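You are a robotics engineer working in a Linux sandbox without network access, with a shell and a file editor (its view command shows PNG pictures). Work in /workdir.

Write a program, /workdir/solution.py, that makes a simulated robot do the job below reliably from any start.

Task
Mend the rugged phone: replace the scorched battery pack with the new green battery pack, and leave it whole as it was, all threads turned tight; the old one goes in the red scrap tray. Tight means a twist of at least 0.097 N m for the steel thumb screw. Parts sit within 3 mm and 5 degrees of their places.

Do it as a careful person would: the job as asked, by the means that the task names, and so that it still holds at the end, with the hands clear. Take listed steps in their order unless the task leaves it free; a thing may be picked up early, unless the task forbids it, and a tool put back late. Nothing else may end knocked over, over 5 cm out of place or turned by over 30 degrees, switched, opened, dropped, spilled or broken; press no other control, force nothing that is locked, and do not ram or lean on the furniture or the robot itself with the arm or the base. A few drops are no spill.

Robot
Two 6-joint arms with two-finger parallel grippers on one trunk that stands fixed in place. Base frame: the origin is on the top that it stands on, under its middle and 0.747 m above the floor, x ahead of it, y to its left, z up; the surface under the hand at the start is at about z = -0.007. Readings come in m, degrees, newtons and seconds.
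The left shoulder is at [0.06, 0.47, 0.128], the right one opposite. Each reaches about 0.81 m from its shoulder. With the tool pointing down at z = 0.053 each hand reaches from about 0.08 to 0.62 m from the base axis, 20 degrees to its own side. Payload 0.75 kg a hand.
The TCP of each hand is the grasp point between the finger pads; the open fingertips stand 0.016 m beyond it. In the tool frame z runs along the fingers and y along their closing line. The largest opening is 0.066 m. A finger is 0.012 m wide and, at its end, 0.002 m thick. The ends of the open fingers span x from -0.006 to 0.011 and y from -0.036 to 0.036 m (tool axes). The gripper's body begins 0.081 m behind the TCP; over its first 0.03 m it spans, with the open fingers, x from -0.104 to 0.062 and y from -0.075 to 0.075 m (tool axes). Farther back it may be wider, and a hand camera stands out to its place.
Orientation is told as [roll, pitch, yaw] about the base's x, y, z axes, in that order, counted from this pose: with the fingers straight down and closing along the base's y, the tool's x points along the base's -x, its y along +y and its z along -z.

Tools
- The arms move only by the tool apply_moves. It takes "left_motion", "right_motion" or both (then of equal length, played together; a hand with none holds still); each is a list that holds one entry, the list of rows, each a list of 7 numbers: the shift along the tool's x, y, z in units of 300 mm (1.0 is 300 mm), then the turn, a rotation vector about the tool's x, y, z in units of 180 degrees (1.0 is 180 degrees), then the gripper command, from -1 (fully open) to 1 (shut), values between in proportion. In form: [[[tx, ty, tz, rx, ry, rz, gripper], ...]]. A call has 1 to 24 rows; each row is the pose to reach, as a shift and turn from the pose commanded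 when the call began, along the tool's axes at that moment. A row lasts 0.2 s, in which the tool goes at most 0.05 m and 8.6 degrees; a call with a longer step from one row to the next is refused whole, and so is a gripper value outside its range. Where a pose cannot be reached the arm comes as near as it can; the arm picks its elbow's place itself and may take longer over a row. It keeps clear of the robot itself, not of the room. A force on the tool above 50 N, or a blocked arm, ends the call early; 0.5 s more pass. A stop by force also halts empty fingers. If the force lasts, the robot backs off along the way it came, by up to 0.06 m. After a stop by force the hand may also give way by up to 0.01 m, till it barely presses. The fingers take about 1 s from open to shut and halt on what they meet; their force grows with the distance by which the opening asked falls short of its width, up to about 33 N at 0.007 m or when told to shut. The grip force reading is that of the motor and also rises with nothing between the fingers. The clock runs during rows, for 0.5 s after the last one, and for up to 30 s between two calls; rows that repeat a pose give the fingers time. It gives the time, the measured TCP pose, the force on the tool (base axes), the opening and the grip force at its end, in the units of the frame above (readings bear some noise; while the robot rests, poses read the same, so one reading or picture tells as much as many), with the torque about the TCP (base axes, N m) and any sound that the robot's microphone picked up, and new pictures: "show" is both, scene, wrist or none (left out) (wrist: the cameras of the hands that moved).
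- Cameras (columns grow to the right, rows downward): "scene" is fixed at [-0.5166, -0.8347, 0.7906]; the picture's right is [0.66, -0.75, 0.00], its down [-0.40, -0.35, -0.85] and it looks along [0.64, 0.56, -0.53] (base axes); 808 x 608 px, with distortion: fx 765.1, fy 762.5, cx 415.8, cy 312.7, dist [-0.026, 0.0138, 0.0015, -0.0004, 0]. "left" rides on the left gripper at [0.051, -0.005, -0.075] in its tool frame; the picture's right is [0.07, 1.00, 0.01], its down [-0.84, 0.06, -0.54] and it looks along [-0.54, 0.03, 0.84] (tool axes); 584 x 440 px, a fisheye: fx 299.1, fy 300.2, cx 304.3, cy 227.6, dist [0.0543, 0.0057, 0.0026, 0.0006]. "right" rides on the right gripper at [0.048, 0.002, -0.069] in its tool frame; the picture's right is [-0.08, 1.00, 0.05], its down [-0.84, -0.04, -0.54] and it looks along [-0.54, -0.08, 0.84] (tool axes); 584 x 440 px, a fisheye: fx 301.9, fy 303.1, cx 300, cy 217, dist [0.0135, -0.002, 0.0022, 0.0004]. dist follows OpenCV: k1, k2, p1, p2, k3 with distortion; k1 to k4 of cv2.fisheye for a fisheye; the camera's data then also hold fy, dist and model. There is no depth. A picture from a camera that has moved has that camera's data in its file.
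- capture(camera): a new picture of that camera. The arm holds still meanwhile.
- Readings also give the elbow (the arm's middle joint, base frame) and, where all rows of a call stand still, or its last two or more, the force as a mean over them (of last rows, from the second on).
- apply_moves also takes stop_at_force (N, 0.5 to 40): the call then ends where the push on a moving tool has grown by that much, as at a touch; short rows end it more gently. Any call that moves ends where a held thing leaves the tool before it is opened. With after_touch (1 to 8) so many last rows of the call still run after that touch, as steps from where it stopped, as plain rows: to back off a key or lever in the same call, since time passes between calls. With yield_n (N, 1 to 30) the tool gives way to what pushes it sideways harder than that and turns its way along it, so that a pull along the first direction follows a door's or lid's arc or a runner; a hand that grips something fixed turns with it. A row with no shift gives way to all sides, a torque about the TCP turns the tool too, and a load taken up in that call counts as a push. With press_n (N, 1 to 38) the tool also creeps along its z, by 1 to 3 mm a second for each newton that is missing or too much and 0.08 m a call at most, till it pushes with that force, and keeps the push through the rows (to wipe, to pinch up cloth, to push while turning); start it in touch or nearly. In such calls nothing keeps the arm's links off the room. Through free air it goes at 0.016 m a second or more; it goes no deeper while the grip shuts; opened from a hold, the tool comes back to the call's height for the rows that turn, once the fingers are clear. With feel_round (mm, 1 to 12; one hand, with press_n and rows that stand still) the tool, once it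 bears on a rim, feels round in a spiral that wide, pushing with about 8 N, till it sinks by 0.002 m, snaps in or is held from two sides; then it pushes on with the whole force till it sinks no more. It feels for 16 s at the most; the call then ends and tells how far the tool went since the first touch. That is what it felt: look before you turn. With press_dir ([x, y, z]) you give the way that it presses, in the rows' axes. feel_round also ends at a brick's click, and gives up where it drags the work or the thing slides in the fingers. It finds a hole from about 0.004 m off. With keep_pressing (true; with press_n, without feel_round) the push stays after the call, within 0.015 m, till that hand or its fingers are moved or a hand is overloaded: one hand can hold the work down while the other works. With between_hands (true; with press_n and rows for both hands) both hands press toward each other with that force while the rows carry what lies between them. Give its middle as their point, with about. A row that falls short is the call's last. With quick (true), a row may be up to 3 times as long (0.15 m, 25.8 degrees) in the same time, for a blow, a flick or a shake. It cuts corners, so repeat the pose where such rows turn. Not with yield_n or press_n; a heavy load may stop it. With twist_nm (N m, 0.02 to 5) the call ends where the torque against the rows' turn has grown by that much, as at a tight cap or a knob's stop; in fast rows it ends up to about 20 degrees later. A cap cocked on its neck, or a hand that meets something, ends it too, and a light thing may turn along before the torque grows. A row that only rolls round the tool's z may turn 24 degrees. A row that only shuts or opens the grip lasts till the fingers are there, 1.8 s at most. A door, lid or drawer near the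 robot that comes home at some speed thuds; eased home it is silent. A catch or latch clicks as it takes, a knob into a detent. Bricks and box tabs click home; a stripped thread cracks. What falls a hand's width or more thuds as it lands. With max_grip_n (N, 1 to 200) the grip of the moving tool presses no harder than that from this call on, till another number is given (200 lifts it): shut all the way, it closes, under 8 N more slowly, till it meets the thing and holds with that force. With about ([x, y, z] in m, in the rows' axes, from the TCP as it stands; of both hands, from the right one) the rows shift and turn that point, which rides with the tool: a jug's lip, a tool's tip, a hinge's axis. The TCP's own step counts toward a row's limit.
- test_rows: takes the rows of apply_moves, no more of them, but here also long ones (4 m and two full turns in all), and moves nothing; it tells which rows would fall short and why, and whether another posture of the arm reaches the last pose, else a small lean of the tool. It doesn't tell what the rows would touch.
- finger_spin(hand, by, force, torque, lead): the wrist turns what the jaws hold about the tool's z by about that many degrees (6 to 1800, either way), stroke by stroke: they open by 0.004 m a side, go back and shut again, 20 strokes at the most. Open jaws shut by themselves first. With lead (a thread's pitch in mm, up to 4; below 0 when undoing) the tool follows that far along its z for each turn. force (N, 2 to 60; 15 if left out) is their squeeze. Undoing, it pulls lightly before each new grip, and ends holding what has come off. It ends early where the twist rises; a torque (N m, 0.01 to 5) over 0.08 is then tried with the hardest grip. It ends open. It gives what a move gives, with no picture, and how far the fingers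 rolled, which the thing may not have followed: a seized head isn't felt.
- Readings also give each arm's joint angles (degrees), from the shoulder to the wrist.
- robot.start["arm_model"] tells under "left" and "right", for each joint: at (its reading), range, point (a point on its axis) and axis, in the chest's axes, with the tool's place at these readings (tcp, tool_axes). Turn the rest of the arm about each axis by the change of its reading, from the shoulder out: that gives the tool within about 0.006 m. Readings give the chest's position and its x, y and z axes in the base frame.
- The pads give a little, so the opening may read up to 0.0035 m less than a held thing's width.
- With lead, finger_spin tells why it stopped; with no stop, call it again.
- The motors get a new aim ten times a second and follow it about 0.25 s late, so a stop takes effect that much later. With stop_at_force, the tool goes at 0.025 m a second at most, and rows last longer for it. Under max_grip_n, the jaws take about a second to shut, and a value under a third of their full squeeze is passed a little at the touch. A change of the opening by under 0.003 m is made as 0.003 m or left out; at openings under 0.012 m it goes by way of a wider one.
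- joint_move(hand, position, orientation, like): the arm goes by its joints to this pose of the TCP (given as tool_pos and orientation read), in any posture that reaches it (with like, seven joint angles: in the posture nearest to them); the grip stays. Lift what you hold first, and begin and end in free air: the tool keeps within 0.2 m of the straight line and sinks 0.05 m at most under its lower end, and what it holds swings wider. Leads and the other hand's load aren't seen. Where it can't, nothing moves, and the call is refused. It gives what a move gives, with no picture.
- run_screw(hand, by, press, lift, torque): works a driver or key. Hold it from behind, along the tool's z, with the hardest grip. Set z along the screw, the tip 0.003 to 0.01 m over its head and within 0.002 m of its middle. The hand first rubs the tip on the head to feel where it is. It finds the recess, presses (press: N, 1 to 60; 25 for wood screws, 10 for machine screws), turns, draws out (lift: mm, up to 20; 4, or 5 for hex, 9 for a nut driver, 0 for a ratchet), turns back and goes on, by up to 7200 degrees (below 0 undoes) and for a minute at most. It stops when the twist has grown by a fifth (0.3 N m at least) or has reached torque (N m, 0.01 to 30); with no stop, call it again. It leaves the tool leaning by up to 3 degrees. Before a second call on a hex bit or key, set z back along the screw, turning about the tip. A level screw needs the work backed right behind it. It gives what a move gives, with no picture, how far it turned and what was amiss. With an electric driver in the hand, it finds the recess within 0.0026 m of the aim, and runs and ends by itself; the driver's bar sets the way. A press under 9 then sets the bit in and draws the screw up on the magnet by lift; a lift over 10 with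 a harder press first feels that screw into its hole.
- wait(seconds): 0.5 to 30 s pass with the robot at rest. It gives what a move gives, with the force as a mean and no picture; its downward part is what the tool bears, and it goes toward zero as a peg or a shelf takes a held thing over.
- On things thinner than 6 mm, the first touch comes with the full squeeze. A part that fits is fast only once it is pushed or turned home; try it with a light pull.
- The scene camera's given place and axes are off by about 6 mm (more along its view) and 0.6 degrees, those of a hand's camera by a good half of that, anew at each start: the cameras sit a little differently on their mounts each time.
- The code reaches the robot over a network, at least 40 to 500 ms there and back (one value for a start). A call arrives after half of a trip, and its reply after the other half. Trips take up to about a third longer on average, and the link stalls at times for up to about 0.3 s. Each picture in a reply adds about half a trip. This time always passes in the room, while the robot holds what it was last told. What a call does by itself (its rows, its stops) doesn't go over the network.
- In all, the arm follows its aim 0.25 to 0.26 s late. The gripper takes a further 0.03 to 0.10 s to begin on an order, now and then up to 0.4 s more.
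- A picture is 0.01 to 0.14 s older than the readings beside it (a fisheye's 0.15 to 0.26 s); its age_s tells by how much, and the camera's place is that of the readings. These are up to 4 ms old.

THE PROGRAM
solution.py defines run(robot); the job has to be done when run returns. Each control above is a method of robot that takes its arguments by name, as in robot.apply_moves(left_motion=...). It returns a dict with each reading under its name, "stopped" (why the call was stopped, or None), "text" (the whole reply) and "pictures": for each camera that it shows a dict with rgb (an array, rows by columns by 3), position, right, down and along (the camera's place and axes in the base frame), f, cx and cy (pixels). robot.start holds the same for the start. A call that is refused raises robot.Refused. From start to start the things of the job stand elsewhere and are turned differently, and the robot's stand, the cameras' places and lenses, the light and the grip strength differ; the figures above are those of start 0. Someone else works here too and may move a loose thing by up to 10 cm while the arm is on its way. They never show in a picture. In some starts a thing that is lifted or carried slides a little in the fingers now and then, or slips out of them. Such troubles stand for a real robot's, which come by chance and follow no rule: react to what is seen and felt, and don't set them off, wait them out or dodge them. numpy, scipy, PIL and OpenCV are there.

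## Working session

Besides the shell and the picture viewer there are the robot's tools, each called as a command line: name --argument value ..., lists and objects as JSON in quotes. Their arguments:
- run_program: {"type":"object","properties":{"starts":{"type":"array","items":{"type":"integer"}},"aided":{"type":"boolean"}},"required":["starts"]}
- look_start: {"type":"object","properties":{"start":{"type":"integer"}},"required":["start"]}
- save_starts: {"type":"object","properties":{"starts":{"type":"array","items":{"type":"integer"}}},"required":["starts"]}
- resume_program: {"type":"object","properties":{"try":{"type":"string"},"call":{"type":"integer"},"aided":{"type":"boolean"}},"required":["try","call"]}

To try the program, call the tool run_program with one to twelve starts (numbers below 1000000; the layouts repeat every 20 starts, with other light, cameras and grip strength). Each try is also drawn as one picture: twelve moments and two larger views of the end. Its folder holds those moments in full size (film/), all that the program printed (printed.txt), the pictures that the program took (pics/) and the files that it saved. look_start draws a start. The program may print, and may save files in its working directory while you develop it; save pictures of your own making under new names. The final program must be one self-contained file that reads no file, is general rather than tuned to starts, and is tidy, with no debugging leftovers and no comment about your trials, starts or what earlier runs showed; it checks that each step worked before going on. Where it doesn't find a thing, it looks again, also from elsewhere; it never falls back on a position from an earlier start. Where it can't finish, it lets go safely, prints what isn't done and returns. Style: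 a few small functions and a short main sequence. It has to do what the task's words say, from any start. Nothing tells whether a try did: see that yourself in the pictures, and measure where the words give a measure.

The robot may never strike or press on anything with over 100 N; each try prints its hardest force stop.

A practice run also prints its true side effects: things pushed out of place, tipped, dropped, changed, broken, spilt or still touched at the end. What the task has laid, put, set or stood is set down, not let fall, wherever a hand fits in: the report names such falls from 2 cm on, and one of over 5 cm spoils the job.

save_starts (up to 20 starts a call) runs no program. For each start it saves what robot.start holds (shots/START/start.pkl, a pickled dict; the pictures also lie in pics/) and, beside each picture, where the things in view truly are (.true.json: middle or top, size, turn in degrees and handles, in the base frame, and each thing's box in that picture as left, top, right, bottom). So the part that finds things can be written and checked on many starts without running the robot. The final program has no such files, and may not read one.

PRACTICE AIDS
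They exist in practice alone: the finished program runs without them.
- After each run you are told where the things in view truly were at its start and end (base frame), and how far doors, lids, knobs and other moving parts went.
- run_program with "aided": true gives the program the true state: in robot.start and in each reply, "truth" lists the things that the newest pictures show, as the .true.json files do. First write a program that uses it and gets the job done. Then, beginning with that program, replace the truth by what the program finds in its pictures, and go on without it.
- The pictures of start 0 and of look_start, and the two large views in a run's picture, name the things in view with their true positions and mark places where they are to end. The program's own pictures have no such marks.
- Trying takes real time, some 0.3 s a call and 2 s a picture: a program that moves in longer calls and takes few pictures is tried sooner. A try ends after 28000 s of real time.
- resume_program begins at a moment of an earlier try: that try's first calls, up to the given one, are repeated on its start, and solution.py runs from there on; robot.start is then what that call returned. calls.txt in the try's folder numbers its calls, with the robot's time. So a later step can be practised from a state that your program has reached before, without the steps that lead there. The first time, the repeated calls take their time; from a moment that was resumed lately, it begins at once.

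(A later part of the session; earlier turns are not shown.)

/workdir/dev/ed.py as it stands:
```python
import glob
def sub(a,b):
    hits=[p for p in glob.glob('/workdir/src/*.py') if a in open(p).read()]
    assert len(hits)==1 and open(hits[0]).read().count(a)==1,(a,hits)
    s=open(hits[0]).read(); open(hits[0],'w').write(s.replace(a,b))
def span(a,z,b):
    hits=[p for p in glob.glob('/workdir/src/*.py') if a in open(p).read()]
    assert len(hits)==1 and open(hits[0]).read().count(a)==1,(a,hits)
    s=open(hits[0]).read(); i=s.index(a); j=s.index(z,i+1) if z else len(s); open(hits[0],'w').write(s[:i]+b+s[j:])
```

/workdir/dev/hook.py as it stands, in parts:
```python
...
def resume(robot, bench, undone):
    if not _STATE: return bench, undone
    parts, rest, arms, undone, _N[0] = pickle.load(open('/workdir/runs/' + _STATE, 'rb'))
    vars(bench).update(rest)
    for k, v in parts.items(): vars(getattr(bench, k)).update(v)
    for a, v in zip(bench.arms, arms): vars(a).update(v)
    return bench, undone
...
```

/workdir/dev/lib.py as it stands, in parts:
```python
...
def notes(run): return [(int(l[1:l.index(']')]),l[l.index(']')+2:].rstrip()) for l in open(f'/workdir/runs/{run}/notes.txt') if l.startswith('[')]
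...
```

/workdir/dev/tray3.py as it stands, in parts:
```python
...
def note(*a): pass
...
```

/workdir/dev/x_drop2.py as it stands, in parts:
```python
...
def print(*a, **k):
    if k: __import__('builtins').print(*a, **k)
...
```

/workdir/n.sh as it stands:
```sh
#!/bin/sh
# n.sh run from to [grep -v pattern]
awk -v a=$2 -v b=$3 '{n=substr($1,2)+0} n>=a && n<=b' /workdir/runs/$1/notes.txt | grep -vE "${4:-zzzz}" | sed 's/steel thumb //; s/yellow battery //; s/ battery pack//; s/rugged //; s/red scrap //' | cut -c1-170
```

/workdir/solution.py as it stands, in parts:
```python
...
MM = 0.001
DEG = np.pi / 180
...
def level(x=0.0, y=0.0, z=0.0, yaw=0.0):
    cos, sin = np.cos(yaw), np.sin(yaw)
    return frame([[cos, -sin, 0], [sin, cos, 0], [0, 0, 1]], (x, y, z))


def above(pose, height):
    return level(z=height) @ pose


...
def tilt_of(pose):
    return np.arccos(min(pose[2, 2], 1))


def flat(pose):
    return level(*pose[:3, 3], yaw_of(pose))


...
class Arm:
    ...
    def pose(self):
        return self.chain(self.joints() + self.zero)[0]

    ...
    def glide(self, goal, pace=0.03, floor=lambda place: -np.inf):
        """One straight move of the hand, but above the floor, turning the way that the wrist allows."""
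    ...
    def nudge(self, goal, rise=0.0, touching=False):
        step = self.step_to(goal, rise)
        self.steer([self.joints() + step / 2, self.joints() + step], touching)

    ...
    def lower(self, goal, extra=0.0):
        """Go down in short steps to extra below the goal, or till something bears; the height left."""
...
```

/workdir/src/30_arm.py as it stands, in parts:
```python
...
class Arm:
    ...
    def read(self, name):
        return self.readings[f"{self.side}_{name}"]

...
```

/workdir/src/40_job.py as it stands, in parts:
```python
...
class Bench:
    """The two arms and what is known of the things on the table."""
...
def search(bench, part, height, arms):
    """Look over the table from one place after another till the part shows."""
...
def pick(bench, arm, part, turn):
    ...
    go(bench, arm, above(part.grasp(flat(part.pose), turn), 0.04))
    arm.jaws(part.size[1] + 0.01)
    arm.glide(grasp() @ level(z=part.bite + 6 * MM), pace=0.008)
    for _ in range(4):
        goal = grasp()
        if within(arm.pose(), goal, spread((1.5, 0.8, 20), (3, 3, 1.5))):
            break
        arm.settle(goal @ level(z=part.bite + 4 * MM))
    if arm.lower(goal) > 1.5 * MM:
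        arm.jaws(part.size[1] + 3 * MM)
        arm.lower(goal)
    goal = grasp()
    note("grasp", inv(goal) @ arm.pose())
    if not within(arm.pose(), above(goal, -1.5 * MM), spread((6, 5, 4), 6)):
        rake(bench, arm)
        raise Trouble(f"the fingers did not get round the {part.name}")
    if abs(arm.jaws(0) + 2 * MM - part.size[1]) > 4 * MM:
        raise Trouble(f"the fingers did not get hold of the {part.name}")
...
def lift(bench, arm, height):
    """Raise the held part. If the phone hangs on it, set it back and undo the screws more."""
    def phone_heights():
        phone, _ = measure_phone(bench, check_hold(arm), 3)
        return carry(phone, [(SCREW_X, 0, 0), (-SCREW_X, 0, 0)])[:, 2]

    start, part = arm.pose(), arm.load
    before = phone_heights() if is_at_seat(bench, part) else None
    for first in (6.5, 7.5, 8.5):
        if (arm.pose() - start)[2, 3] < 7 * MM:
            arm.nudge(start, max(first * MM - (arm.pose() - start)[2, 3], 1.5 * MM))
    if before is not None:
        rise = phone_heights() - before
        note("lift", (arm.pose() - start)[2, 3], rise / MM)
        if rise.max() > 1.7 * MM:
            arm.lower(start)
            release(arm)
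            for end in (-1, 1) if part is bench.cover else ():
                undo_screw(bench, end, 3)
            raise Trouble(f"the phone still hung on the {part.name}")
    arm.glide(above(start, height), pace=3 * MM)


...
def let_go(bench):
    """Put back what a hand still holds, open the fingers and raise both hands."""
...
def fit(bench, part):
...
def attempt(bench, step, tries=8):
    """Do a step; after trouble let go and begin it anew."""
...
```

```bash
cd /workdir && cat src/30_arm.py
```

```text
# ---------------------------------------------------------------- arms

JOINTS = [0, 1, 3, 4, 5, 6]
FRICTION = np.array([0.24, 0.68, 0.38, 0.03, 0.03, 0.22]) * DEG  # how far a joint trails its aim
HAND = frame(np.diag([-1.0, 1.0, -1.0]), (0, 0, 0.0163))  # the hand's frame in the tool's
WIDE = 0.066
REACH = 0.575
FINGER_HULLS = MM * np.array([
    [(0.5, 0, 0), (-10, 0, 0), (-10, 2.4, 1), (0.5, 2.4, 1),
     (29, 8, 78), (29, 36, 78), (-24, 7, 74), (-24, 35, 74)],
    [(x, y, z) for x in (-10, -31) for y in (6, 45) for z in (58, 80)]])


def finger_edges(gap):
    """The outline of both fingers in the hand's frame, as its camera sees it."""
    one = np.vstack([edge((0.46, 0.1, 0.03), (22.72, 6.28, 61.3), (-1, 1, 0), 2, 2.5),
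                     edge((0.46, 0.1, 0.03), (-9.8, 0.16, 0.05), (0, 1, 1), 0.7, 1.8),
                     edge((-9.85, 2.36, 2.3), (-16.89, 18.65, 38.3), (1, -1, 0), 2, 1)])
    one[:, :3] = one[:, :3] * MM + [0, gap / 2, 0]
    return np.vstack([one, one * ([1, -1, 1] * 3)])


class Arm:
    """One arm with its gripper and camera. Poses are corrected for the joints' zero errors."""

    def __init__(self, robot, side, readings):
        self.robot, self.side, self.readings = robot, side, readings
        self.sign = 1 if side == "left" else -1
        model, camera = readings["arm_model"][side], readings["pictures"][side]
        self.chest = frame(np.array(readings["chest axes"]).T, readings["chest position"])
        self.home = np.radians(model["at"])[JOINTS]
        self.points = np.array(model["point"])[JOINTS]
        self.shoulder = carry(self.chest, self.points[0])[:2]
        axes = np.array(model["axis"])[JOINTS]
        self.axes = axes / norm(axes, axis=1)[:, None]
        self.hand = motion(six_of(frame(np.array(model["tool_axes"]).T, model["tcp"]))) @ HAND
        camera_axes = np.array([camera["right"], camera["down"], camera["along"]]).T
        self.eye = inv(self.read_pose()) @ motion(six_of(frame(camera_axes, camera["position"])))
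        self.zero, self.lead = np.zeros(6), np.zeros(6)
        self.opening, self.held_up = WIDE, False
        self.rest = level(0.25, 0.36 * self.sign, 0.19, -90 * DEG * self.sign)
        self.load = self.hold = None  # the part in the fingers, and its pose in the hand's frame
        self.source = None  # where that part was taken from

    def read(self, name):
        return self.readings[f"{self.side}_{name}"]

    def read_pose(self):
        turn = Rotation.from_euler("xyz", self.read("orientation"), degrees=True).as_matrix()
        return frame(turn, self.read("tool_pos")) @ frame(HAND[:3, :3]) @ HAND

    def chain(self, joints):
        """The hand's pose and Jacobian at these joint angles."""
        pose, axes, points = self.chest, [], []
        turns = Rotation.from_rotvec(self.axes * (joints - self.home)[:, None]).as_matrix()
        for turn, axis, point in zip(turns, self.axes, self.points):
            axes.append(pose[:3, :3] @ axis)
            points.append(carry(pose, point))
            pose = pose @ frame(turn, point - turn @ point)
        pose = pose @ self.hand
        return pose, np.c_[np.cross(axes, pose[:3, 3] - points), axes].T

    def solve(self, pose, joints):
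        """Joint angles for a pose, found from nearby ones; None where it is out of reach."""
        for _ in range(30):
            now, jacobian = self.chain(joints)
            miss = way_to(pose, now)
            if norm(miss) < 1e-5:
                return joints
            step = np.linalg.lstsq(jacobian, miss, rcond=1e-4)[0]
            joints = joints + step / max(1, abs(step).max() / 0.3)
        return None

    def joints(self):
        read = np.radians(self.read("joint angles"))[JOINTS]
        finer = self.solve(self.read_pose(), read)
        return read if finer is None else finer

    def pose(self):
        return self.chain(self.joints() + self.zero)[0]

    def distance(self, pose):
        return norm(pose[:2, 3] - self.shoulder)

    def bearing(self, pose):
        return np.arctan2(*(pose[:2, 3] - self.shoulder)[::-1])

    def swivel(self, pose):
        """How far the hand is turned from the line of the arm."""
        return wrap(yaw_of(pose) - self.bearing(pose))

    def drawn_in(self, pose):
        """The pose, moved toward the shoulder as far as is needed to reach it."""
        reach = np.sqrt((REACH + 0.02) ** 2 - (pose[2, 3] + 0.09) ** 2)
        share = min(0, reach / self.distance(pose) - 1)
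        return level(*(pose[:2, 3] - self.shoulder) * share) @ pose

    def play(self, moves, **options):
        """Play moves of the hand from its commanded pose; any stop but by twist is trouble."""
        grip = float(np.clip(1 - 2 * self.opening / WIDE, -1, 1))
        units = [0.3] * 3 + [np.pi] * 3
        rows = [(six_of(HAND @ move @ inv(HAND)) / units).tolist() + [grip] for move in moves]
        reply = self.robot.apply_moves(**{self.side + "_motion": [rows]}, **options)
        self.readings.update(reply)
        if reply["stopped"]:
            self.lead = np.zeros(6)
            if "torque grew" not in reply["stopped"]:
                raise Trouble(reply["stopped"])
        return bool(reply["stopped"])

    def steer(self, path, touching=False):
        """Follow joint angles, with each moving joint's aim set ahead of it by its friction.

        What is left of the way is put down to sag, unless the hand may be touching and was held up.
        """
        joints, start = self.joints(), self.read_pose()
        aimed = inv(self.chain(joints + self.lead)[0])
        speeds = np.diff([joints, *path], axis=0) * len(path)
        leads = FRICTION * np.clip(speeds / (0.12 * DEG), -1, 1)
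        moves = [aimed @ self.chain(step + lead)[0] for step, lead in zip(path, leads)]
        self.play(moves + moves[-1:])
        self.lead = path[-1] + leads[-1] - self.joints()
        come, asked = ((pose - start)[2, 3] for pose in (self.read_pose(), self.chain(path[-1])[0]))
        self.held_up = touching and abs(come) < 0.6 * abs(asked)
        if not self.held_up:
            moved = abs(self.joints() - joints) > 0.3 * DEG
            self.lead = np.where(moved, leads[-1], np.clip(self.lead, -FRICTION, FRICTION))

    def relax(self):
        """Take the lead off the joints, so that the hand does not creep on."""
        self.steer([self.joints()])

    def glide(self, goal, pace=0.03, floor=lambda place: -np.inf):
        """One straight move of the hand, but above the floor, turning the way that the wrist allows."""
        start = self.pose()
        shift = goal[:3, 3] - start[:3, 3]
        turn = self.swivel(goal) + self.bearing(goal) - self.swivel(start) - self.bearing(start)
        lean = six_of(inv(level(yaw=turn) @ start) @ goal) * [0, 0, 0, 1, 1, 1]
        count = int(max(norm(shift) / pace, (abs(turn) + 2 * norm(lean)) / (6 * DEG))) + 1
        path = [self.joints() + self.zero]
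        for share in np.arange(1, count + 1) / count:
            place = level(*start[:3, 3] + shift * share, turn * share)
            place[2, 3] = max(place[2, 3], floor(place))
            path.append(self.solve(place @ frame(start[:3, :3]) @ motion(lean * share), path[-1]))
            if path[-1] is None:
                raise Trouble(f"the {self.side} hand does not reach {goal[:3, 3].round(3)}")
        for piece in np.array_split(path[1:] - self.zero, count // 22 + 1):
            self.steer(piece)

    def travel(self, goal, floor):
        """Go to a pose, crossing over no lower than the height that floor gives for each place."""
        here = self.pose()
        far = norm((goal - here)[:2, 3]) > 0.01 or abs(self.swivel(goal) - self.swivel(here)) > 10 * DEG
        if far and here[2, 3] < floor(here) - 4 * MM:
            self.glide(above(here, floor(here) - here[2, 3]), pace=0.008)
        if far:
            self.glide(goal, 0.015 if self.load else 0.025, floor)
        if not far or goal[2, 3] < floor(goal) - 4 * MM:
            self.glide(goal, pace=0.01)

    def step_to(self, goal, rise):
        """A small joint move: up or down with the whole arm, over the goal with the wrist, which sticks least."""
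        pose, jacobian = self.chain(self.joints() + self.zero)
        step = np.linalg.solve(jacobian, [0, 0, rise, 0, 0, 0])
        step[3:] += np.linalg.solve(jacobian[[0, 1, 5], 3:], way_to(goal, pose)[[0, 1, 5]])
        return step

    def nudge(self, goal, rise=0.0, touching=False):
        step = self.step_to(goal, rise)
        self.steer([self.joints() + step / 2, self.joints() + step], touching)

    def creep(self, goal):
        """After a move down, go on by a hair with the lead that the joints have; True if the hand sank."""
        before, aimed, step = self.pose(), self.joints() + self.lead, self.step_to(goal, -0.7 * MM)
        self.play([inv(self.chain(aimed)[0]) @ self.chain(aimed + step)[0]] * 2)
        self.lead = aimed + step - self.joints()
        return (before - self.pose())[2, 3] > 0.3 * MM

    def settle(self, goal, across=0.6 * MM, tries=8):
        """Correct the pose till it reads as the goal."""
        for _ in range(tries):
            miss = way_to(goal, self.pose())
            if norm(miss[:2]) > 3 * MM or abs(miss[2]) > 5 * MM or norm(miss[3:5]) > DEG:
                self.glide(goal, pace=0.008)
            elif abs(miss[2]) > 1.3 * MM:
                self.nudge(goal, miss[2])
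            elif norm(miss[:2]) > across or abs(miss[5]) > across / 0.05:
                self.nudge(goal)
            else:
                return

    def lower(self, goal, extra=0.0):
        """Go down in short steps to extra below the goal, or till something bears; the height left."""
        left = aim = (self.pose() - goal)[2, 3]
        while left + extra > 0.8 * MM:
            aim -= np.clip(left + extra, 1.5 * MM, 4.5 * MM)
            self.nudge(goal, aim - left, touching=True)
            left = (self.pose() - goal)[2, 3]
            note("  lower", inv(goal) @ self.pose(), self.read("contact_force"))
            if not self.held_up:
                aim = left
            elif left - aim > 7 * MM or self.read("contact_force")[2] > 7:
                break
        return left

    def roll(self, angle, pace=13 * DEG, **options):
        """Turn the hand about its own axis, anticlockwise from above; True if the twist stopped it."""
        count = int(abs(angle) / pace) + 1
        return self.play([level(yaw=angle * min(1, n / count)) for n in range(1, count + 2)], **options)

    def jaws(self, opening):
        self.opening = min(opening, WIDE)
        self.play([np.eye(4)] * 2)
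        return self.read("finger_gap")

    def picture(self):
        return self.robot.capture(camera=self.side)["pictures"][self.side]

    def look(self):
        hand = self.pose()
        view = View(self.picture(), hand @ self.eye)
        for hull in FINGER_HULLS + [0, self.read("finger_gap") / 2, 0]:
            for side in (1, -1):
                view.hide(carry(hand, hull * [1, side, 1]))
        keep(view)
        return view

    def find_own_fingers(self):
        """Correct the camera's place on the hand by where it sees the fingers; True if it did."""
        def fit_from(depth):
            shifts = (grid(-9, 10, -9, 10, 1).reshape(-1, 1, 3) + [0, 0, depth]) * MM @ self.eye[:3, :3].T
            contrast = sum(side * view.at(image, shifts + edges[:, :3] - side * MM * edges[:, 6:])[0].sum(1)
                           for view, image, edges in sets for side in (1, -1))
            return fit_edges(sets, level(*shifts[contrast.argmax(), 0]), spread(5, 0.15), 2 * MM)

        sets = []
        for opening in (0.03, WIDE):
            gap = self.jaws(opening)
            view = View(self.picture(), self.eye)
            sets.append((view, silhouette(view.rgb), finger_edges(gap)))
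        hand, share = max(map(fit_from, range(-16, 17, 4)), key=lambda fit: fit[1])
        note("fingers", self.side, hand, share)
        if share > 0.7:
            self.eye = inv(hand) @ self.eye
        return share > 0.7
```

```bash
cd /workdir && cat src/10_geometry.py src/25_parts.py && cat strip.py mk.sh && cat dev/x_drop2.py && cat dev/drops.py
```

```text
"""Replace the battery pack of the rugged phone.

Poses are 4x4 matrices in the base frame, z up. A part's origin is the middle of its top face, x
along its length. The phone's origin is the middle of its bay, level with its back, x toward the
lenses. A hand's origin lies between its fingertips, x the way its camera looks.
"""
from functools import partial

import cv2
import numpy as np
from scipy.ndimage import gaussian_filter1d, map_coordinates
from scipy.optimize import least_squares
from scipy.spatial.transform import Rotation

MM = 0.001
DEG = np.pi / 180
inv = np.linalg.inv
norm = np.linalg.norm


class Trouble(Exception):
    """A step that could not be done."""


# ---------------------------------------------------------------- poses

def frame(rotation=np.eye(3), position=(0, 0, 0)):
    pose = np.eye(4)
    pose[:3, :3], pose[:3, 3] = rotation, position
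    return pose


def motion(six):
    """The pose for a shift and a rotation vector."""
    return frame(Rotation.from_rotvec(six[3:]).as_matrix(), six[:3])


def six_of(pose):
    return np.r_[pose[:3, 3], Rotation.from_matrix(pose[:3, :3]).as_rotvec()]


def way_to(goal, pose):
    """The shift and turn, along the base's axes, that lead from a pose to a goal."""
    return np.r_[(goal - pose)[:3, 3], six_of(goal @ inv(pose))[3:]]


def level(x=0.0, y=0.0, z=0.0, yaw=0.0):
    cos, sin = np.cos(yaw), np.sin(yaw)
    return frame([[cos, -sin, 0], [sin, cos, 0], [0, 0, 1]], (x, y, z))


def above(pose, height):
    return level(z=height) @ pose


def yaw_of(pose):
    return np.arctan2(-pose[0, 1], pose[1, 1])


def tilt_of(pose):
    return np.arccos(min(pose[2, 2], 1))


def flat(pose):
    return level(*pose[:3, 3], yaw_of(pose))


def wrap(angle):
    return (angle + np.pi) % (2 * np.pi) - np.pi


def carry(pose, points):
    return np.asarray(points) @ pose[:3, :3].T + pose[:3, 3]


def spread(shift, turn):
    """Six margins from millimetres and degrees."""
    return np.r_[np.broadcast_to(shift, 3) * MM, np.broadcast_to(turn, 3) * DEG]


def within(pose, other, margins):
    return bool(np.all(abs(six_of(inv(other) @ pose)) <= margins))


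def grid(x0, x1, y0, y1, step):
    x, y = np.mgrid[x0:x1:step, y0:y1:step]
    return np.stack([x, y, 0 * x], -1)


def patch(radius, step, yaw):
    """A square grid round the origin, as distances along and across the direction yaw."""
    half = np.ceil(radius / step) * step
    points = grid(-half, half + step / 2, -half, half + step / 2, step)
    return abs(carry(level(yaw=-yaw), points)[..., :2])


# ---------------------------------------------------------------- parts

SCREW_X = 0.053
LEAST_MATCH = 0.25
PHONE_EDGES = np.vstack(
    [circle(end * SCREW_X, 0.0042) for end in (1, -1)]
    + [rectangle(x0, x1, y - 0.0036, y + 0.0036, -0.0005)
       for x0, x1 in ((-0.0718, -0.0536), (0.0779, 0.0951)) for y in (0.0362, -0.0362)]
    + [edge((-0.035, side * 0.0406, -0.0024), (0.058, side * 0.0406, -0.0024), (0, side, 0), 4 * MM)
       for side in (1, -1)])


class Part:
    """A box-shaped thing: its look, where it was last seen and how it is held and fitted.

    Lengths are given in mm: bite is how far the fingertips reach below its top, proud how far it
    stands above the phone's back when fitted. From entry above that place on its seat guides it.
    """

    def __init__(self, name, size, colour, contrast=None, stripes=(), bite=0, proud=0, entry=0):
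        self.name, self.colour, self.contrast = name, colour, contrast
        self.nominal, self.stripes = np.array(size) * MM, np.array(stripes) * MM
        self.bite, self.proud, self.entry, self.hover = np.array([bite, proud, entry, entry + 5]) * MM
        self.scale, self.pose = 1.0, None
        self.farthest = 0.48  # how far ahead it may lie

    @property
    def size(self):
        return self.nominal * self.scale

    def corners(self, pose):
        signs = [(x, y, z) for x in (-0.5, 0.5) for y in (-0.5, 0.5) for z in (0, -1)]
        return carry(pose, signs * self.size)

    def seat(self, phone):
        return phone @ level(z=self.proud * self.scale)

    def grasp(self, pose, turn):
        return pose @ level(z=-self.bite, yaw=turn)

    def edges(self, view, pose):
        """The edges of the top face, and its stripes. A striped part does without those that face the view."""
        x, y = self.nominal[:2] / 2
        outline = rectangle(-x, x, -y, y, 0, trim=3 * MM)
        if len(self.stripes):
            eye = carry(inv(pose), view.pose[:3, 3]) / self.scale
            outline = outline[np.sum((eye - outline[:, :3]) * outline[:, 6:], 1) < 0]
        stripes = [rectangle(x - 0.00195, x + 0.00195, -0.022, 0.022, 0, -1) for x in self.stripes]
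        return scaled(np.vstack([outline, *stripes]), self.scale)

    def measure(self, view, guess, slack):
        """The part's exact pose near a guess, and the share of its edges that are there."""
        return fit_edges([(view, self.contrast(view.rgb), self.edges(view, guess))], guess, spread(10, 3), slack)

    def template(self, yaw, step):
        offsets = patch(norm(self.size[:2] / 2 + 0.01), step, yaw)
        outside = np.max(offsets - self.size[:2] / 2, -1)
        face = np.clip(0.5 - outside / (2 * step), 0, 1)
        for x in self.stripes * self.scale:
            face[np.all(abs(offsets - [x, 0]) < [0.002, 0.022], -1)] = 0
        rest = (outside < 0.01) - face
        return np.float32(face / face.sum() - rest / rest.sum())

    def spot(self, view, guess, radius, step=1.5 * MM):
        """The level pose round a guess where colour and shape match best, and how well (up to 1)."""
        x, y, z = guess[:3, 3]
        x0, x1 = np.clip([x - radius, x + radius], -0.02, self.farthest)
        y0, y1 = np.clip([y - radius, y + radius], -0.58, 0.45)
        points = grid(x0, x1 + step, y0, y1 + step, step) + [0, 0, z]
        colour, seen = view.at(colour_map(view.rgb, self.colour), points)
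        plan = np.float32(np.where(seen, colour, 0.1))
        yaws = yaw_of(guess) + np.arange(-88, 90, 4) * DEG
        scores = np.array([cv2.filter2D(plan, -1, self.template(yaw, step), borderType=cv2.BORDER_CONSTANT)
                           for yaw in yaws])
        best, row, column = np.unravel_index(scores.argmax(), scores.shape)
        return level(*points[row, column], yaws[best]), scores.max()

    def overlap(self, view):
        """How well the part's colour fills the place where it was last seen, as far as that shows."""
        points = grid(-0.09, 0.09, -0.07, 0.07, 2 * MM)
        colour, seen = view.at(colour_map(view.rgb, self.colour), carry(self.pose, points))
        coloured, inside = colour > 0.2, np.all(abs(points[..., :2]) < self.size[:2] / 2, -1)
        return np.sum(seen & coloured & inside) / max(1, np.sum(seen & (coloured | inside)))

    def see(self, view, guess, radius=0.13):
        """Look for the part round a guess; True, with its pose noted, if it is there."""
        pose, score = self.spot(view, guess, radius)
        share, slack = 1, 3.5 * MM if len(self.stripes) else 6 * MM
        if self.contrast and score > LEAST_MATCH:
            fits = [self.measure(view, guess, MM), self.measure(view, guess, slack)]
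            fits += [self.measure(view, pose @ level(x), slack) for x in (0, 0.009, -0.009)]
            best = max(share for _, share in fits)
            pose, share = next(fit for fit in fits if fit[1] > best - 0.03)
        note("see", self.name, pose, "score", score, "share", share)
        # A bare outline also fits a larger thing, but at a wrong height.
        found = score > LEAST_MATCH and share > 0.6 and (len(self.stripes) > 0 or abs(pose - guess)[2, 3] < 0.03)
        if found:
            self.pose = pose
        return found


def scaled(edges, scale):
    return np.c_[edges[:, :3] * scale, edges[:, 3:]]


def find_head(view, hole, scale, step=0.4 * MM):
    """Where a screw's head shows on the cover, as a shift from its hole."""
    points = grid(-0.022, 0.022, -0.022, 0.022, step)
    plan, _ = view.at(warmth(view.rgb) / (view.rgb[..., 0] + 15), carry(above(hole, 0.011 * scale), points))
    yellow = np.clip(plan / np.percentile(plan, 75), 0, 1)
    radius = norm(patch(0.012, step, 0), axis=-1) / scale
    rings = (radius < 0.008, abs(radius - 0.00925) < 0.00125)
    head, rim = (cv2.filter2D(yellow, -1, ring / ring.sum()) for ring in rings)
    scores = (rim - head) * (head < 0.35) * (norm(points, axis=-1) < 0.01)
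    note("head", points.reshape(-1, 3)[scores.argmax()] / MM, head.flat[scores.argmax()], scores.max())
    if scores.max() < 0.25:
        raise Trouble("a screw is not in the cover")
    return points.reshape(-1, 3)[scores.argmax()]


def label_forward(view, pose, scale):
    """A pack's pose turned so that x points to the end where its label's lines begin."""
    lines = grid(0.004, 0.030, -0.017, -0.006, 0.5 * MM) * scale

    def ink(pose):
        begun, blank = (view.at(view.rgb[..., 0], carry(pose, lines * [end, 1, 1]))[0] for end in (1, -1))
        return abs(np.diff(begun)).mean() - abs(np.diff(blank)).mean()

    note("ink", ink(pose), ink(pose @ level(yaw=np.pi)))
    return max(pose, pose @ level(yaw=np.pi), key=ink)


import glob, re
src = ''.join(open(f).read() for f in sorted(glob.glob('/workdir/src/*.py')))
lines = [l for l in src.split('\n') if not re.match(r'\s*(note\(|keep\(|truth\(|checkpoint\(|bench, undone = resume\()', l)]
open('/workdir/solution.py', 'w').write('\n'.join(lines))
#!/bin/sh
# dev build; optional arg: state file under runs/
cd /workdir; (cat src/*.py dev/hook.py; echo "_STATE = '$1'") > solution.py


_play = Arm.play; _ARMED = [False]; _RNG = [None]
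class _Spilt(Exception): pass
def _spilt():
    _R[0].capture(camera=_R[0].last)
    if max(t[4] for t in _TRUTH['steel thumb screw'] + _TRUTH['yellow battery cover']) > 45: raise _Spilt()
def _dropping(self, moves, **options):
    if self.load and norm(moves[-1][:2, 3]) > 0.1 and _ARMED[0]:
        _ARMED[0] = False
        if _RNG[0] is None: _RNG[0] = np.random.default_rng(int(abs(self.eye[0, 3]) * 1e9))
        share = _RNG[0].uniform(0.1, 0.95) * (len(moves) - 1); k = int(share)
        six = [np.zeros(6)] + [six_of(m) for m in moves]
        _play(self, moves[:k] + [motion(six[k] + (six[k + 1] - six[k]) * (share - k))])
        note('DROP', self.load.name, share / (len(moves) - 1), self.pose())
        self.jaws(WIDE); self.jaws(WIDE)
        raise Trouble('dropped ' + self.load.name)
    return _play(self, moves, **options)
Arm.play = _dropping
_let_go = let_go
def let_go(bench):
    _let_go(bench); _spilt()
def print(*a, **k):
    if k: __import__('builtins').print(*a, **k)
def _run(robot):
    bench = Bench(robot)
    for name in list(STEPS)[:3]: attempt(bench, STEPS[name])
    checkpoint(bench, list(STEPS)[3:])
    try:
        for cycle in range(3):
            for step in (take_cover_off, lambda b: fit(b, b.cover)):
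                _ARMED[0] = True
                ok = attempt(bench, step); note('R cycle', cycle, ok); _spilt()
                if not ok: return
    except _Spilt: note('R spilt')
exec(open('/workdir/dev/lib.py').read())
for r in sorted(glob.glob(f'/workdir/runs/{sys.argv[1]}*/notes.txt')):
    run=r.split('/')[-2]; N=notes(run); C,s=cal(run); table=C[2,3]-.033*s; out=[]
    for i,(n,l) in enumerate(N):
        if l.startswith('DROP cover'):
            P=parse_pose(l); rel=(inv(C)@P)[:2,3]/MM
            T=[m for k,m in N[i+1:i+9] if 'TRUE trouble' in m and ('cover' in m or 'screw' in m)]
            out.append('[%d]%d/h%d:t%s'%(n,rel[1],(P[2,3]-table)/MM-4,','.join(str(x[4]) for t in T for x in eval(t[t.index('['):]))))
        elif l.startswith('R spilt') or l.endswith('False'): out.append(l.upper())
        elif l.startswith('TROUBLE') and 'dropped' not in l: out.append(f'({n} {l[12:34]})')
    print(run[9:],' '.join(out))
```

```bash
cd /workdir && cat dev/hook.py && python dev/drops.py 061 && ls runs/061_start802
```

```text
import pickle, os, traceback
np.set_printoptions(precision=2, suppress=True, linewidth=200)
_N = [0]; _F = [None]; _KEEP = []; _TRUTH = {}; _SHOWN = {}; _T = [0]
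def _fmt(a):
    if isinstance(a, np.ndarray) and a.shape == (4, 4):
        return '<%.1f %.1f %.1f|%.1f %.1f %.1f>' % (*a[:3, 3] * 1000, *Rotation.from_matrix(a[:3, :3]).as_euler('xyz', degrees=True))
    if isinstance(a, (float, np.floating)): return '%.4g' % a
    return str(a)
def note(*a):
    if _F[0] is None: _F[0] = open('notes.txt', 'w')
    print(f'[{_N[0]}]', *map(_fmt, a), file=_F[0], flush=True)
def keep(v):
    if isinstance(v, View): _KEEP.append((_N[0], {k: (cv2.imencode('.png', x)[1] if k == 'rgb' else x) for k, x in v.lens.items()}, v.pose, np.packbits(v.clear)))
    else: cv2.imwrite(f'bare{_N[0]}.png', np.uint8(v)[::-1, ::-1] * 255)
def truth(tag):
    if not _TRUTH: return
    if tag in ('picked', 'released', 'left screw', 'trouble', 'end'): _R[0].capture(camera=_R[0].last)
    for n, t in _TRUTH.items():
        if _SHOWN.get(n) != t: note('   TRUE', tag, n, t); _SHOWN[n] = t
_R = [None]; _LOG = []
class Spy:
    def __init__(s, r):
        s._r = r; s.start = r.start; s.Refused = r.Refused; _R[0] = s; s.last = 'right'
    def __getattr__(s, n):
        def f(**kw):
            o = getattr(s._r, n)(**kw); _N[0] += 1
            if 'left_motion' in kw: s.last = 'left'
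            if 'right_motion' in kw: s.last = 'right'
            _LOG.append((n, kw, {k: v for k, v in o.items() if k not in ('pictures', 'truth', 'text')}))
            new = {}
            for t in o.get('truth') or []:
                if 'centre' in t and any(k in t['name'] for k in ('pack', 'cover', 'screw', 'tray', 'rugged')): new.setdefault(t['name'], []).append((*t['centre'], t['yaw'], t['tilt']))
            _TRUTH.update(new)
            if n != 'capture':
                ex = [l for l in o['text'].split('\n') if not l.startswith(('left_', 'right_', 'chest', 'time')) and 'joints allow' not in l and 'torque grew' not in l and 'stops so far' not in l]
                F = max(norm(o[h + '_contact_force']) for h in ('left', 'right'))
                if ex or F > 22: note('TEXT', ex, 'F', F)
            return o
        return f
def checkpoint(bench, undone):
    note('=== next', undone[:1], 't', bench.left.readings['time'])
    parts = {k: {a: b for a, b in vars(v).items() if a in ('pose', 'scale')} for k, v in vars(bench).items() if isinstance(v, Part)}
    rest = {k: v for k, v in vars(bench).items() if not isinstance(v, (Part, Arm)) and k not in ('arms', 'troubles')}
    arms = [{k: v for k, v in vars(a).items() if k not in ('robot', 'readings', 'load')} for a in bench.arms]
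    pickle.dump((parts, rest, arms, list(undone), _N[0]), open(f'state{_N[0]}.pkl', 'wb'))
def resume(robot, bench, undone):
    if not _STATE: return bench, undone
    parts, rest, arms, undone, _N[0] = pickle.load(open('/workdir/runs/' + _STATE, 'rb'))
    vars(bench).update(rest)
    for k, v in parts.items(): vars(getattr(bench, k)).update(v)
    for a, v in zip(bench.arms, arms): vars(a).update(v)
    return bench, undone
_run = run
def run(robot):
    spy = Spy(robot)
    if _STATE: spy.start = {**pickle.load(open('/workdir/shots/0/start.pkl', 'rb')), **{k: v for k, v in robot.wait(seconds=0.5).items() if k != 'pictures'}}
    try: _run(spy); truth('end')
    except Exception: note('CRASH', traceback.format_exc()); raise
    finally: pickle.dump(_KEEP, open('views.pkl', 'wb')); pickle.dump(({**spy.start, 'truth': None}, _LOG), open('log.pkl', 'wb'))
def rel(robot, cam=None):
    c = robot.capture(camera=cam or robot.last)
    cov = _TRUTH['yellow battery cover'][0]; ph = _TRUTH['rugged phone'][0]
    S = sorted(_TRUTH['steel thumb screw'], key=lambda s: s[1])
    return 'cov %d %d %d y%d t%d ph %d %d %d t%d | ' % (*np.round(np.array(cov[:3]) * 1000), *cov[3:], *np.round(np.array(ph[:3]) * 1000), ph[4]) + ' | '.join('%d %d %d y%d t%d' % (*np.round(np.array(s[:3]) * 1000), *s[3:]) for s in S)
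800 [345]26/h36:t9,9,11 (524 phone still hung on th) [554]94/h24:t0,12,17 [591]27/h31:t0,13,12 (757 phone still hung on th) [789]79/h30:t9,11,11
801 [323]86/h27:t9,11,10 (526 phone still hung on th) [558]54/h42:t8,9,11 (733 phone still hung on th) [763]30/h41:t8,11,11
802 [321]110/h24:t0,8,16 [362]42/h40:t25,25,25 (392 cover has moved) R SPILT
806 [303]89/h30:t8,12,12 [340]26/h41:t9,9,9 [436]57/h41:t19,19,19 (466 fingers did not get ro) [560]104/h27:t0,13,17 [597]80/h31:t19,19,19 (628 fingers did not get ro)
807 [322]72/h33:t21,21,21 [398]135/h26:t0,12,12 (599 phone still hung on th) [629]17/h40:t9,9,16 [670]76/h29:t8,8,11 (849 phone still hung on th) [882]72/h32:t21,21,21 [959]83/h28:t9,11,10
809 [329]21/h36:t22,22,22 [424]107/h26:t0,17,90 R SPILT
810 [314]43/h43:t32,32,32 (342 cover has moved) R SPILT
813 [329]29/h41:t7,7,13 (382 fingers did not get ro) [412]97/h26:t9,9,10 (586 phone still hung on th) [618]18/h39:t0,17,17 [658]21/h38:t0,17,15 (837 phone still hung on th) [868]17/h40:t9,9,17 [947]81/h26:t0,12,13 (978 fingers did not get ro)
815 [324]34/h37:t9,10,11 (524 phone still hung on th) [555]34/h37:t23,90,23 R SPILT
816 [293]111/h30:t13,13,13 [329]82/h29:t3,3,7 (498 phone still hung on th) [535]113/h29:t13,13,13 [609]77/h29:t7,7,7 (797 phone still hung on th) [828]56/h36:t11,11,11 [902]126/h22:t13,13,13
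818 [310]24/h40:t26,26,37 [389]82/h27:t9,9,10 (569 phone still hung on th) [601]72/h35:t21,21,21 [676]121/h22:t0,17,12 (857 phone still hung on th) [892]88/h29:t8,11,11
819 [313]26/h40:t8,12,12 [350]88/h25:t8,12,11 [439]22/h72:t84,90,94 R SPILT
bare303.png
calls.txt
film
film.png
log.pkl
notes.txt
pics
printed.txt
solution.py
state294.pkl
views.pkl
```

```bash
cd /workdir && cp -r src old/src_ctx7b && ./n.sh 061_start802 360 400 | cut -c1-220 && echo && ./n.sh 061_start810 312 348 | cut -c1-220 && echo && ./n.sh 061_start819 350 442 'lower' | cut -c1-200
```

```text
[360]    TRUE picked cover [(0.254, -0.063, 0.023, -94.0, 0)]
[360]    TRUE picked screw [(0.258, -0.007, 0.026, -6.0, 0), (0.251, -0.118, 0.026, 158.0, 0)]
[362] DROP cover 0.6092 <318.4 -47.9 41.9|0.1 -0.3 84.7>
[364] TROUBLE dropped cover
[365]    TRUE trouble cover [(0.295, -0.045, 0.017, -98.0, 25)]
[365]    TRUE trouble screw [(0.3, 0.011, 0.02, -22.0, 25), (0.285, -0.1, 0.019, 126.0, 25)]
[374] see cover <292.3 -46.7 26.0|-19.4 2.9 82.5> score 0.6123 share 0.8288
[376] phone <362.0 -34.7 20.9|-0.1 -0.3 85.3> 0.8763
[378] phone <361.9 -34.7 20.8|-0.0 -0.3 85.3> 0.8613
[380] phone <362.1 -34.8 20.9|-0.1 -0.3 85.4> 0.8563
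[385] see cover <288.1 -45.4 21.0|-25.2 -0.2 81.5> score 0.6055 share 0.9795
[387] see cover <287.6 -45.3 21.0|-24.6 -0.5 81.6> score 0.441 share 0.966
[388]   lower <-0.7 -4.2 9.3|-2.1 0.2 0.2> [-0.5, 1.0, 3.0]
[389]   lower <0.3 -4.2 8.4|-2.2 0.0 0.1> [-0.9, -1.7, 6.7]
[390]   lower <1.4 -0.3 2.1|-2.2 0.2 0.2> [-0.2, 0.6, 2.6]
[391]   lower <0.8 1.0 0.4|-2.1 0.2 0.1> [0.3, 1.4, 2.8]
[392] see cover <240.3 -40.4 20.2|0.7 -0.1 81.7> score 0.3759 share 0.2206
[392] TROUBLE the cover has moved
[393]    TRUE trouble cover [(0.258, -0.038, 0.027, -98.0, 126)]
[393]    TRUE trouble screw [(0.202, 0.04, 0.008, -145.0, 90), (0.197, -0.082, 0.013, 81.0, 180)]
[397] R spilt
[398]    TRUE end cover [(0.276, -0.042, 0.03, -98.0, 101)]

[313]    TRUE picked cover [(0.241, -0.019, 0.039, -97.0, 0)]
[313]    TRUE picked screw [(0.248, 0.038, 0.042, 12.0, 0), (0.234, -0.075, 0.042, 153.0, 0)]
[314] DROP cover 0.3456 <192.3 -25.6 37.8|-0.4 -0.6 83.9>
[316] TROUBLE dropped cover
[317]    TRUE trouble cover [(0.178, -0.025, 0.013, -101.0, 32)]
[317]    TRUE trouble screw [(0.187, 0.031, 0.014, 6.0, 32), (0.165, -0.08, 0.014, 151.0, 32)]
[317]    TRUE trouble scorched [(0.241, -0.019, 0.017, -97.0, 0)]
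[325] see cover <175.2 -24.7 22.3|-26.4 3.2 80.4> score 0.5271 share 0.732
[331] place cover <68.0 -138.8 2.4|0.0 0.0 84.3> 0
[335] see cover <171.0 -23.3 17.6|-32.9 -0.2 79.4> score 0.487 share 0.9703
[337] see cover <171.2 -23.6 17.3|-32.5 -0.1 79.6> score 0.3732 share 0.9811
[338]   lower <-0.1 -3.7 8.3|-2.4 0.3 -0.2> [0.8, -1.3, 3.1]
[339]   lower <0.6 -1.1 8.2|-2.9 0.1 0.7> [-1.8, -3.0, 5.3]
[340]   lower <1.1 -1.0 3.7|-4.0 -0.1 0.3> [-0.6, 1.8, 2.0]
[341]   lower <0.3 -0.5 0.6|-4.4 0.2 0.6> [-0.1, 1.6, 1.9]
[342] see cover <127.4 -6.5 14.3|0.7 3.2 79.1> score 0.4266 share 0.3049
[342] TROUBLE the cover has moved
[343]    TRUE trouble cover [(0.142, -0.017, 0.017, -100.0, 136)]
[343]    TRUE trouble screw [(0.08, 0.056, 0.0, -96.0, 90), (0.087, -0.064, 0.005, 2.0, 180)]
[347] R spilt
[348]    TRUE end cover [(0.164, -0.022, 0.029, -100.0, 105)]

[350] DROP cover 0.116 <170.8 15.3 20.1|7.7 0.3 -93.6>
[352] TROUBLE dropped cover
[353]    TRUE trouble cover [(0.163, 0.016, 0.0, -88.0, 8)]
[353]    TRUE trouble screw [(0.16, 0.072, 0.004, 150.0, 12), (0.165, -0.042, 0.004, 168.0, 11)]
[362] see cover <165.0 15.3 6.5|-8.3 0.1 91.5> score 0.7664 share 0.988
[364] phone <259.7 9.4 14.0|-0.5 0.2 91.7> 0.9718
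[366] phone <259.4 9.0 14.3|-0.6 0.3 91.7> 0.9615
[369] phone <258.7 8.6 13.6|-0.4 0.3 91.8> 0.9453
[374] see cover <164.0 15.2 7.0|-8.5 0.2 91.4> score 0.7668 share 0.984
[376] see cover <163.7 14.6 7.5|-8.2 0.4 91.3> score 0.7215 share 0.9813
[380] see cover <163.3 14.6 7.6|-8.1 0.4 91.2> score 0.678 share 0.9761
[380] grasp <-0.3 0.5 -0.4|0.8 0.2 -0.1>
[385]    TRUE picked cover [(0.163, 0.015, 0.02, -88.0, 8)]
[385]    TRUE picked screw [(0.159, 0.071, 0.022, 150.0, 8), (0.164, -0.042, 0.023, 168.0, 8)]
[387] see cover <258.2 8.8 44.4|0.7 0.6 91.3> score 0.7802 share 0.943
[387] hold <0.3 0.1 7.7|0.9 0.2 -180.0>
[387] aim <-0.1 0.8 18.3|1.3 0.6 -0.5> 0.7644
[391] see cover <258.6 9.4 40.0|-0.7 -0.3 92.1> score 0.7699 share 0.9605
[391] hold <0.3 0.1 7.7|0.8 0.2 -179.9>
[391] aim <0.1 1.0 14.2|-0.8 -0.5 0.3> 0.7676
[393] see cover <261.0 7.2 39.3|-1.3 0.2 91.6> score 0.7634 share 0.9649
[393] hold <0.3 0.1 7.7|0.8 0.2 -179.9>
[393] aim <-1.9 -1.7 13.4|-1.0 0.0 -0.2> 0.8631
[395] see cover <260.2 9.7 37.5|-1.1 -0.3 91.6> score 0.765 share 0.9605
[395] hold <0.3 0.1 7.7|0.8 0.2 -179.9>
[395] aim <0.4 -0.6 11.6|-0.8 -0.5 -0.2> 0.8585
[397] see cover <260.1 9.8 37.4|-1.0 -0.3 91.6> score 0.765 share 0.9605
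[397] hold <0.3 0.1 7.7|0.8 0.2 -179.9>
[397] aim <0.4 -0.6 11.6|-0.8 -0.5 -0.2> 0.8574
[399] see cover <259.8 9.6 35.9|-1.1 -0.4 91.7> score 0.7616 share 0.9605
[399] hold <0.3 0.1 7.7|0.8 0.2 -179.9>
[399] aim <0.6 -0.5 10.2|-0.8 -0.7 -0.1> 0.858
[401] see cover <259.0 8.3 35.9|-0.8 -0.0 91.8> score 0.7666 share 0.9627
[401] hold <0.3 0.1 7.7|0.8 0.2 -179.9>
[401] aim <-0.8 0.3 10.2|-0.7 -0.3 0.0> 0.8444
[403] see cover <258.1 9.3 33.4|-0.6 -1.0 91.8> score 0.748 share 0.9516
[403] hold <0.4 0.1 7.7|0.7 -0.4 -179.9>
[403] aim <0.1 0.6 7.4|-0.2 -1.5 0.2> 0.8133
[403] rim -1.12 0
[408]    TRUE released cover [(0.257, 0.011, 0.02, -87.0, 0)]
[408]    TRUE released screw [(0.255, 0.067, 0.028, 150.0, 0), (0.26, -0.046, 0.028, 167.0, 0)]
[408]    TRUE released scorched [(0.258, 0.011, 0.016, -87.0, 0)]
[411] see cover <259.5 10.0 25.7|-0.2 -0.3 92.2> score 0.6967 share 0.9767
[411] phone <260.0 9.8 14.0|-0.5 0.3 91.7> 0.973
[411] seated? <0.1 0.4 -0.1|0.3 -0.6 0.5>
[411] R cycle 0 True
[414] see cover <259.4 10.0 26.0|-0.1 -0.3 92.1> score 0.7384 share 0.978
[420] place cover <140.0 39.8 2.2|0.0 0.0 91.7> 0
[424] see cover <258.6 9.6 25.8|-0.1 -0.0 92.0> score 0.7502 share 0.972
[426] see cover <258.3 9.4 26.1|-0.2 0.2 92.1> score 0.7538 share 0.9731
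[430] see cover <258.4 9.3 25.8|-0.2 0.3 92.0> score 0.7396 share 0.9476
[430] grasp <0.9 -0.1 0.1|-0.0 -0.1 0.1>
[432] see cover <258.5 9.2 25.8|-0.2 0.2 92.0> score 0.7442 share 0.9471
[432] hold <-0.9 0.1 6.9|-0.2 0.2 179.9>
[436] see cover <257.6 10.6 32.9|0.2 -0.2 92.0> score 0.7538 share 0.9493
[436] hold <-0.9 0.1 6.9|-0.2 0.3 179.9>
[436] lift 0.007044 [0.37 1.48]
[438]    TRUE picked cover [(0.257, 0.013, 0.038, -87.0, 1)]
[438]    TRUE picked screw [(0.255, 0.068, 0.041, 143.0, 1), (0.26, -0.044, 0.041, 167.0, 5)]
[438]    TRUE picked phone [(0.257, 0.023, 0.014, -88.0, 5)]
[438]    TRUE picked scorched [(0.258, 0.012, 0.024, -87.0, 5)]
[439] DROP cover 0.4658 <237.0 17.9 66.6|3.5 -4.3 -86.6>
[441] TROUBLE dropped cover
[442]    TRUE trouble cover [(0.173, 0.01, 0.022, -80.0, 84)]
[442]    TRUE trouble screw [(0.068, -0.012, -0.001, 143.0, 90), (0.176, -0.046, 0.021, 80.0, 94)]
[442]    TRUE trouble phone [(0.256, 0.023, 0.013, -89.0, 5)]
[442]    TRUE trouble scorched [(0.231, 0.021, 0.027, -81.0, 5)]
```

```bash
cd /workdir && python - <<'E'
import glob,re
import numpy as np
rows=[]
for f in sorted(glob.glob('runs/0[4-6]*/notes.txt')):
    L=open(f).read().split('\n')
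    for i,l in enumerate(L):
        m=re.match(r'\[(\d+)\] lift (\S+) \[\s*(\S+)\s+(\S+?)\s*\]',l)
        if m:
            nxt=' '.join(L[i+1:i+7])
            part=re.search(r'see (\w+)',' '.join(L[i-2:i])).group(1)
            rows.append((max(float(m[3]),float(m[4])),float(m[2])*1000,f.split('/')[1],m[1],part,'picked phone' in nxt))
rows.sort()
print(len(rows))
v=np.array([r[0] for r in rows]); print(np.histogram(v,bins=[-9,0,.3,.5,.7,.9,1.1,1.3,1.5,1.7,2,2.5,3,4,9]))
for r in rows:
    if 0.7<r[0]<2.6: print(r)
E
```

```text
431
(array([178, 157,  37,  25,   7,   5,   3,   2,   0,   0,   1,   1,   9,
         6]), array([-9. ,  0. ,  0.3,  0.5,  0.7,  0.9,  1.1,  1.3,  1.5,  1.7,  2. ,
        2.5,  3. ,  4. ,  9. ]))
(0.71, 8.815999999999999, '044_start301', '276', 'cover', False)
(0.72, 6.8469999999999995, '042_start8', '1666', 'cover', False)
(0.78, 7.689, '042_start209', '302', 'cover', False)
(0.89, 7.8580000000000005, '042_start215', '877', 'cover', False)
(0.89, 9.110999999999999, '042_start215', '1686', 'cover', False)
(0.92, 8.588000000000001, '061_start800', '551', 'cover', False)
(0.94, 7.198, '060_start808', '306', 'cover', False)
(0.96, 8.811, '042_start209', '1425', 'cover', False)
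(0.97, 10.31, '042_start209', '838', 'cover', False)
(1.07, 10.01, '043_start8', '1192', 'cover', False)
(1.13, 7.791, '061_start819', '310', 'cover', False)
(1.15, 8.791, '044_start304', '286', 'cover', False)
(1.26, 8.151, '044_start310', '412', 'scorched', False)
(1.37, 7.590000000000001, '051_start602', '604', 'cover', False)
(1.48, 7.044, '061_start819', '436', 'cover', False)
(2.02, 8.158, '044_start310', '377', 'scorched', False)
```

```bash
cd /workdir && python - <<'E'
exec(open('/workdir/dev/ed.py').read())
sub('''        rise = phone_heights() - before
        note("lift", (arm.pose() - start)[2, 3], rise / MM)
''','''        rise = phone_heights() - before
        if MM < rise.max() < 1.7 * MM:
            arm.nudge(start, 2.5 * MM)
            rise = phone_heights() - before
        note("lift", (arm.pose() - start)[2, 3], rise / MM)
''')
sub('''    if arm.lower(goal) > 1.5 * MM:
''','''    if tilt_of(goal) > 12 * DEG:
        arm.glide(goal, pace=2 * MM)
    if arm.lower(goal) > 1.5 * MM:
''')
E
grep -n "tilt_of(goal)" -A3 src/40_job.py; cat > dev/x_regrasp.py <<'E'

def _run(robot):
    bench, undone = resume(robot, Bench(robot), [])
    bench.cover.pose = above(flat(bench.cover.pose) @ level(y=0.0), -0.015); bench.cover.pose[0, 3] -= 0.065
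    let_go(bench)
    ok = attempt(bench, lambda b: fit(b, b.cover)); note('R', ok)
E
./mk.sh 061_start802/state294.pkl && cat dev/x_regrasp.py >> solution.py; sed -n 360,375p runs/061_start802/calls.txt | cut -c1-150; ls runs/061_start810 runs/060_start810; sed -n 314,324p runs/061_start810/calls.txt | cut -c1-150
```

```text
206:    if tilt_of(goal) > 12 * DEG:
207-        arm.glide(goal, pace=2 * MM)
208-    if arm.lower(goal) > 1.5 * MM:
209-        arm.jaws(part.size[1] + 3 * MM)
360 796.3 s capture
361 797.9 s apply_moves
362 799.9 s apply_moves
363 801.6 s apply_moves
364 803.0 s apply_moves
365 803.6 s capture
366 805.2 s apply_moves
367 807.4 s apply_moves
368 809.2 s apply_moves
369 811.4 s apply_moves
370 813.6 s apply_moves
371 814.1 s capture
372 816.0 s apply_moves
373 817.6 s apply_moves
374 818.2 s capture
375 820.5 s apply_moves
runs/060_start810:
bare288.png
bare323.png
calls.txt
film
film.png
log.pkl
notes.txt
pics
printed.txt
solution.py
state163.pkl
state279.pkl
state41.pkl
views.pkl

runs/061_start810:
bare294.png
bare331.png
calls.txt
film
film.png
log.pkl
notes.txt
pics
printed.txt
solution.py
state285.pkl
views.pkl
314 653.2 s apply_moves
315 654.7 s apply_moves
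316 656.0 s apply_moves
317 656.3 s capture
318 657.7 s apply_moves
319 659.8 s apply_moves
320 661.3 s apply_moves
321 663.4 s apply_moves
322 665.3 s apply_moves
323 665.7 s capture
324 667.3 s apply_moves
```

resume_program --try "061_start802" --call 371 --aided true

```text
start 802: the program ran to its end; ended at 898 s after 56 calls; force stops 0; side effects: none; picture: runs/062_start802/film.png
truly, at the start (base frame, m): new green battery pack middle [0.228, 0.104, 0.006], turned 67.0 degrees; yellow battery cover middle [0.367, -0.034, 0.028], turned -94.0 degrees; steel thumb screw middle [0.371, 0.022, 0.032], turned 110.0 degrees; steel thumb screw middle [0.363, -0.089, 0.031], turned -94.0 degrees; red scrap tray top [0.344, -0.254, 0.003], turned -107.0 degrees; rugged phone middle [0.368, -0.021, 0.015], turned -94.0 degrees; red scrap tray middle [0.344, -0.254, 0.014], turned -107.0 degrees; leaflet middle [0.593, -0.113, 0.138], turned -92.0 degrees; screenless blue phone middle [0.356, 0.498, 0.021], turned -83.0 degrees; ribbed parts rest middle [0.407, 0.504, 0.008], turned -83.0 degrees; new white screen middle [0.452, 0.51, 0.019], turned -83.0 degrees
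truly, at the end (base frame, m): new green battery pack middle [0.228, 0.104, 0.006], turned 67.0 degrees; yellow battery cover middle [0.367, -0.034, 0.028], turned -96.0 degrees; steel thumb screw middle [0.374, 0.02, 0.035], turned -21.0 degrees; steel thumb screw middle [0.36, -0.09, 0.035], turned 99.0 degrees; red scrap tray top [0.344, -0.254, 0.003], turned -107.0 degrees; rugged phone middle [0.368, -0.021, 0.015], turned -94.0 degrees; leaflet middle [0.593, -0.113, 0.138], turned -92.0 degrees; screenless blue phone middle [0.356, 0.498, 0.021], turned -83.0 degrees; red scrap tray middle [0.344, -0.254, 0.014], turned -107.0 degrees; ribbed parts rest middle [0.407, 0.504, 0.008], turned -83.0 degrees; new white screen middle [0.452, 0.51, 0.019], turned -83.0 degrees
```

```bash
cd /workdir && ./n.sh 062_start802 0 9999 'hold|aim|see' | cut -c1-200; ./mk.sh 061_start810/state285.pkl && cat dev/x_regrasp.py >> solution.py
```

```text
[301] phone <362.3 -34.8 20.8|-0.1 -0.3 85.3> 0.8656
[303] phone <362.0 -34.7 20.7|-0.1 -0.3 85.4> 0.8678
[304] phone <362.0 -34.7 20.7|-0.1 -0.3 85.4> 0.8563
[313] grasp <-0.6 -1.3 -0.1|-0.3 0.2 -0.1>
[319]    TRUE picked new green [(0.228, 0.104, 0.006, 67.0, 0)]
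[319]    TRUE picked cover [(0.297, -0.046, 0.037, -97.0, 25)]
[319]    TRUE picked screw [(0.302, 0.01, 0.039, -22.0, 25), (0.287, -0.101, 0.039, 126.0, 25)]
[319]    TRUE picked scorched [(0.367, -0.033, 0.025, -94.0, 0)]
[319]    TRUE picked phone [(0.367, -0.021, 0.015, -94.0, 0)]
[319]    TRUE picked tray [(0.344, -0.254, 0.014, -107.0, 0)]
[340] rim -0.5697 1
[340]    TRUE lowered cover [(0.368, -0.033, 0.036, -94.0, 0)]
[340]    TRUE lowered screw [(0.37, 0.023, 0.039, -17.0, 0), (0.363, -0.089, 0.038, 133.0, 0)]
[345]    TRUE released cover [(0.367, -0.034, 0.028, -96.0, 0)]
[345]    TRUE released screw [(0.374, 0.02, 0.035, -21.0, 16), (0.36, -0.09, 0.035, 99.0, 15)]
[345]    TRUE released phone [(0.368, -0.021, 0.015, -94.0, 0)]
[348] phone <363.0 -34.6 20.6|-0.0 -0.1 85.4> 0.9845
[348] seated? <-0.4 -0.2 -0.1|-0.1 0.2 -2.1>
[348] R True
```

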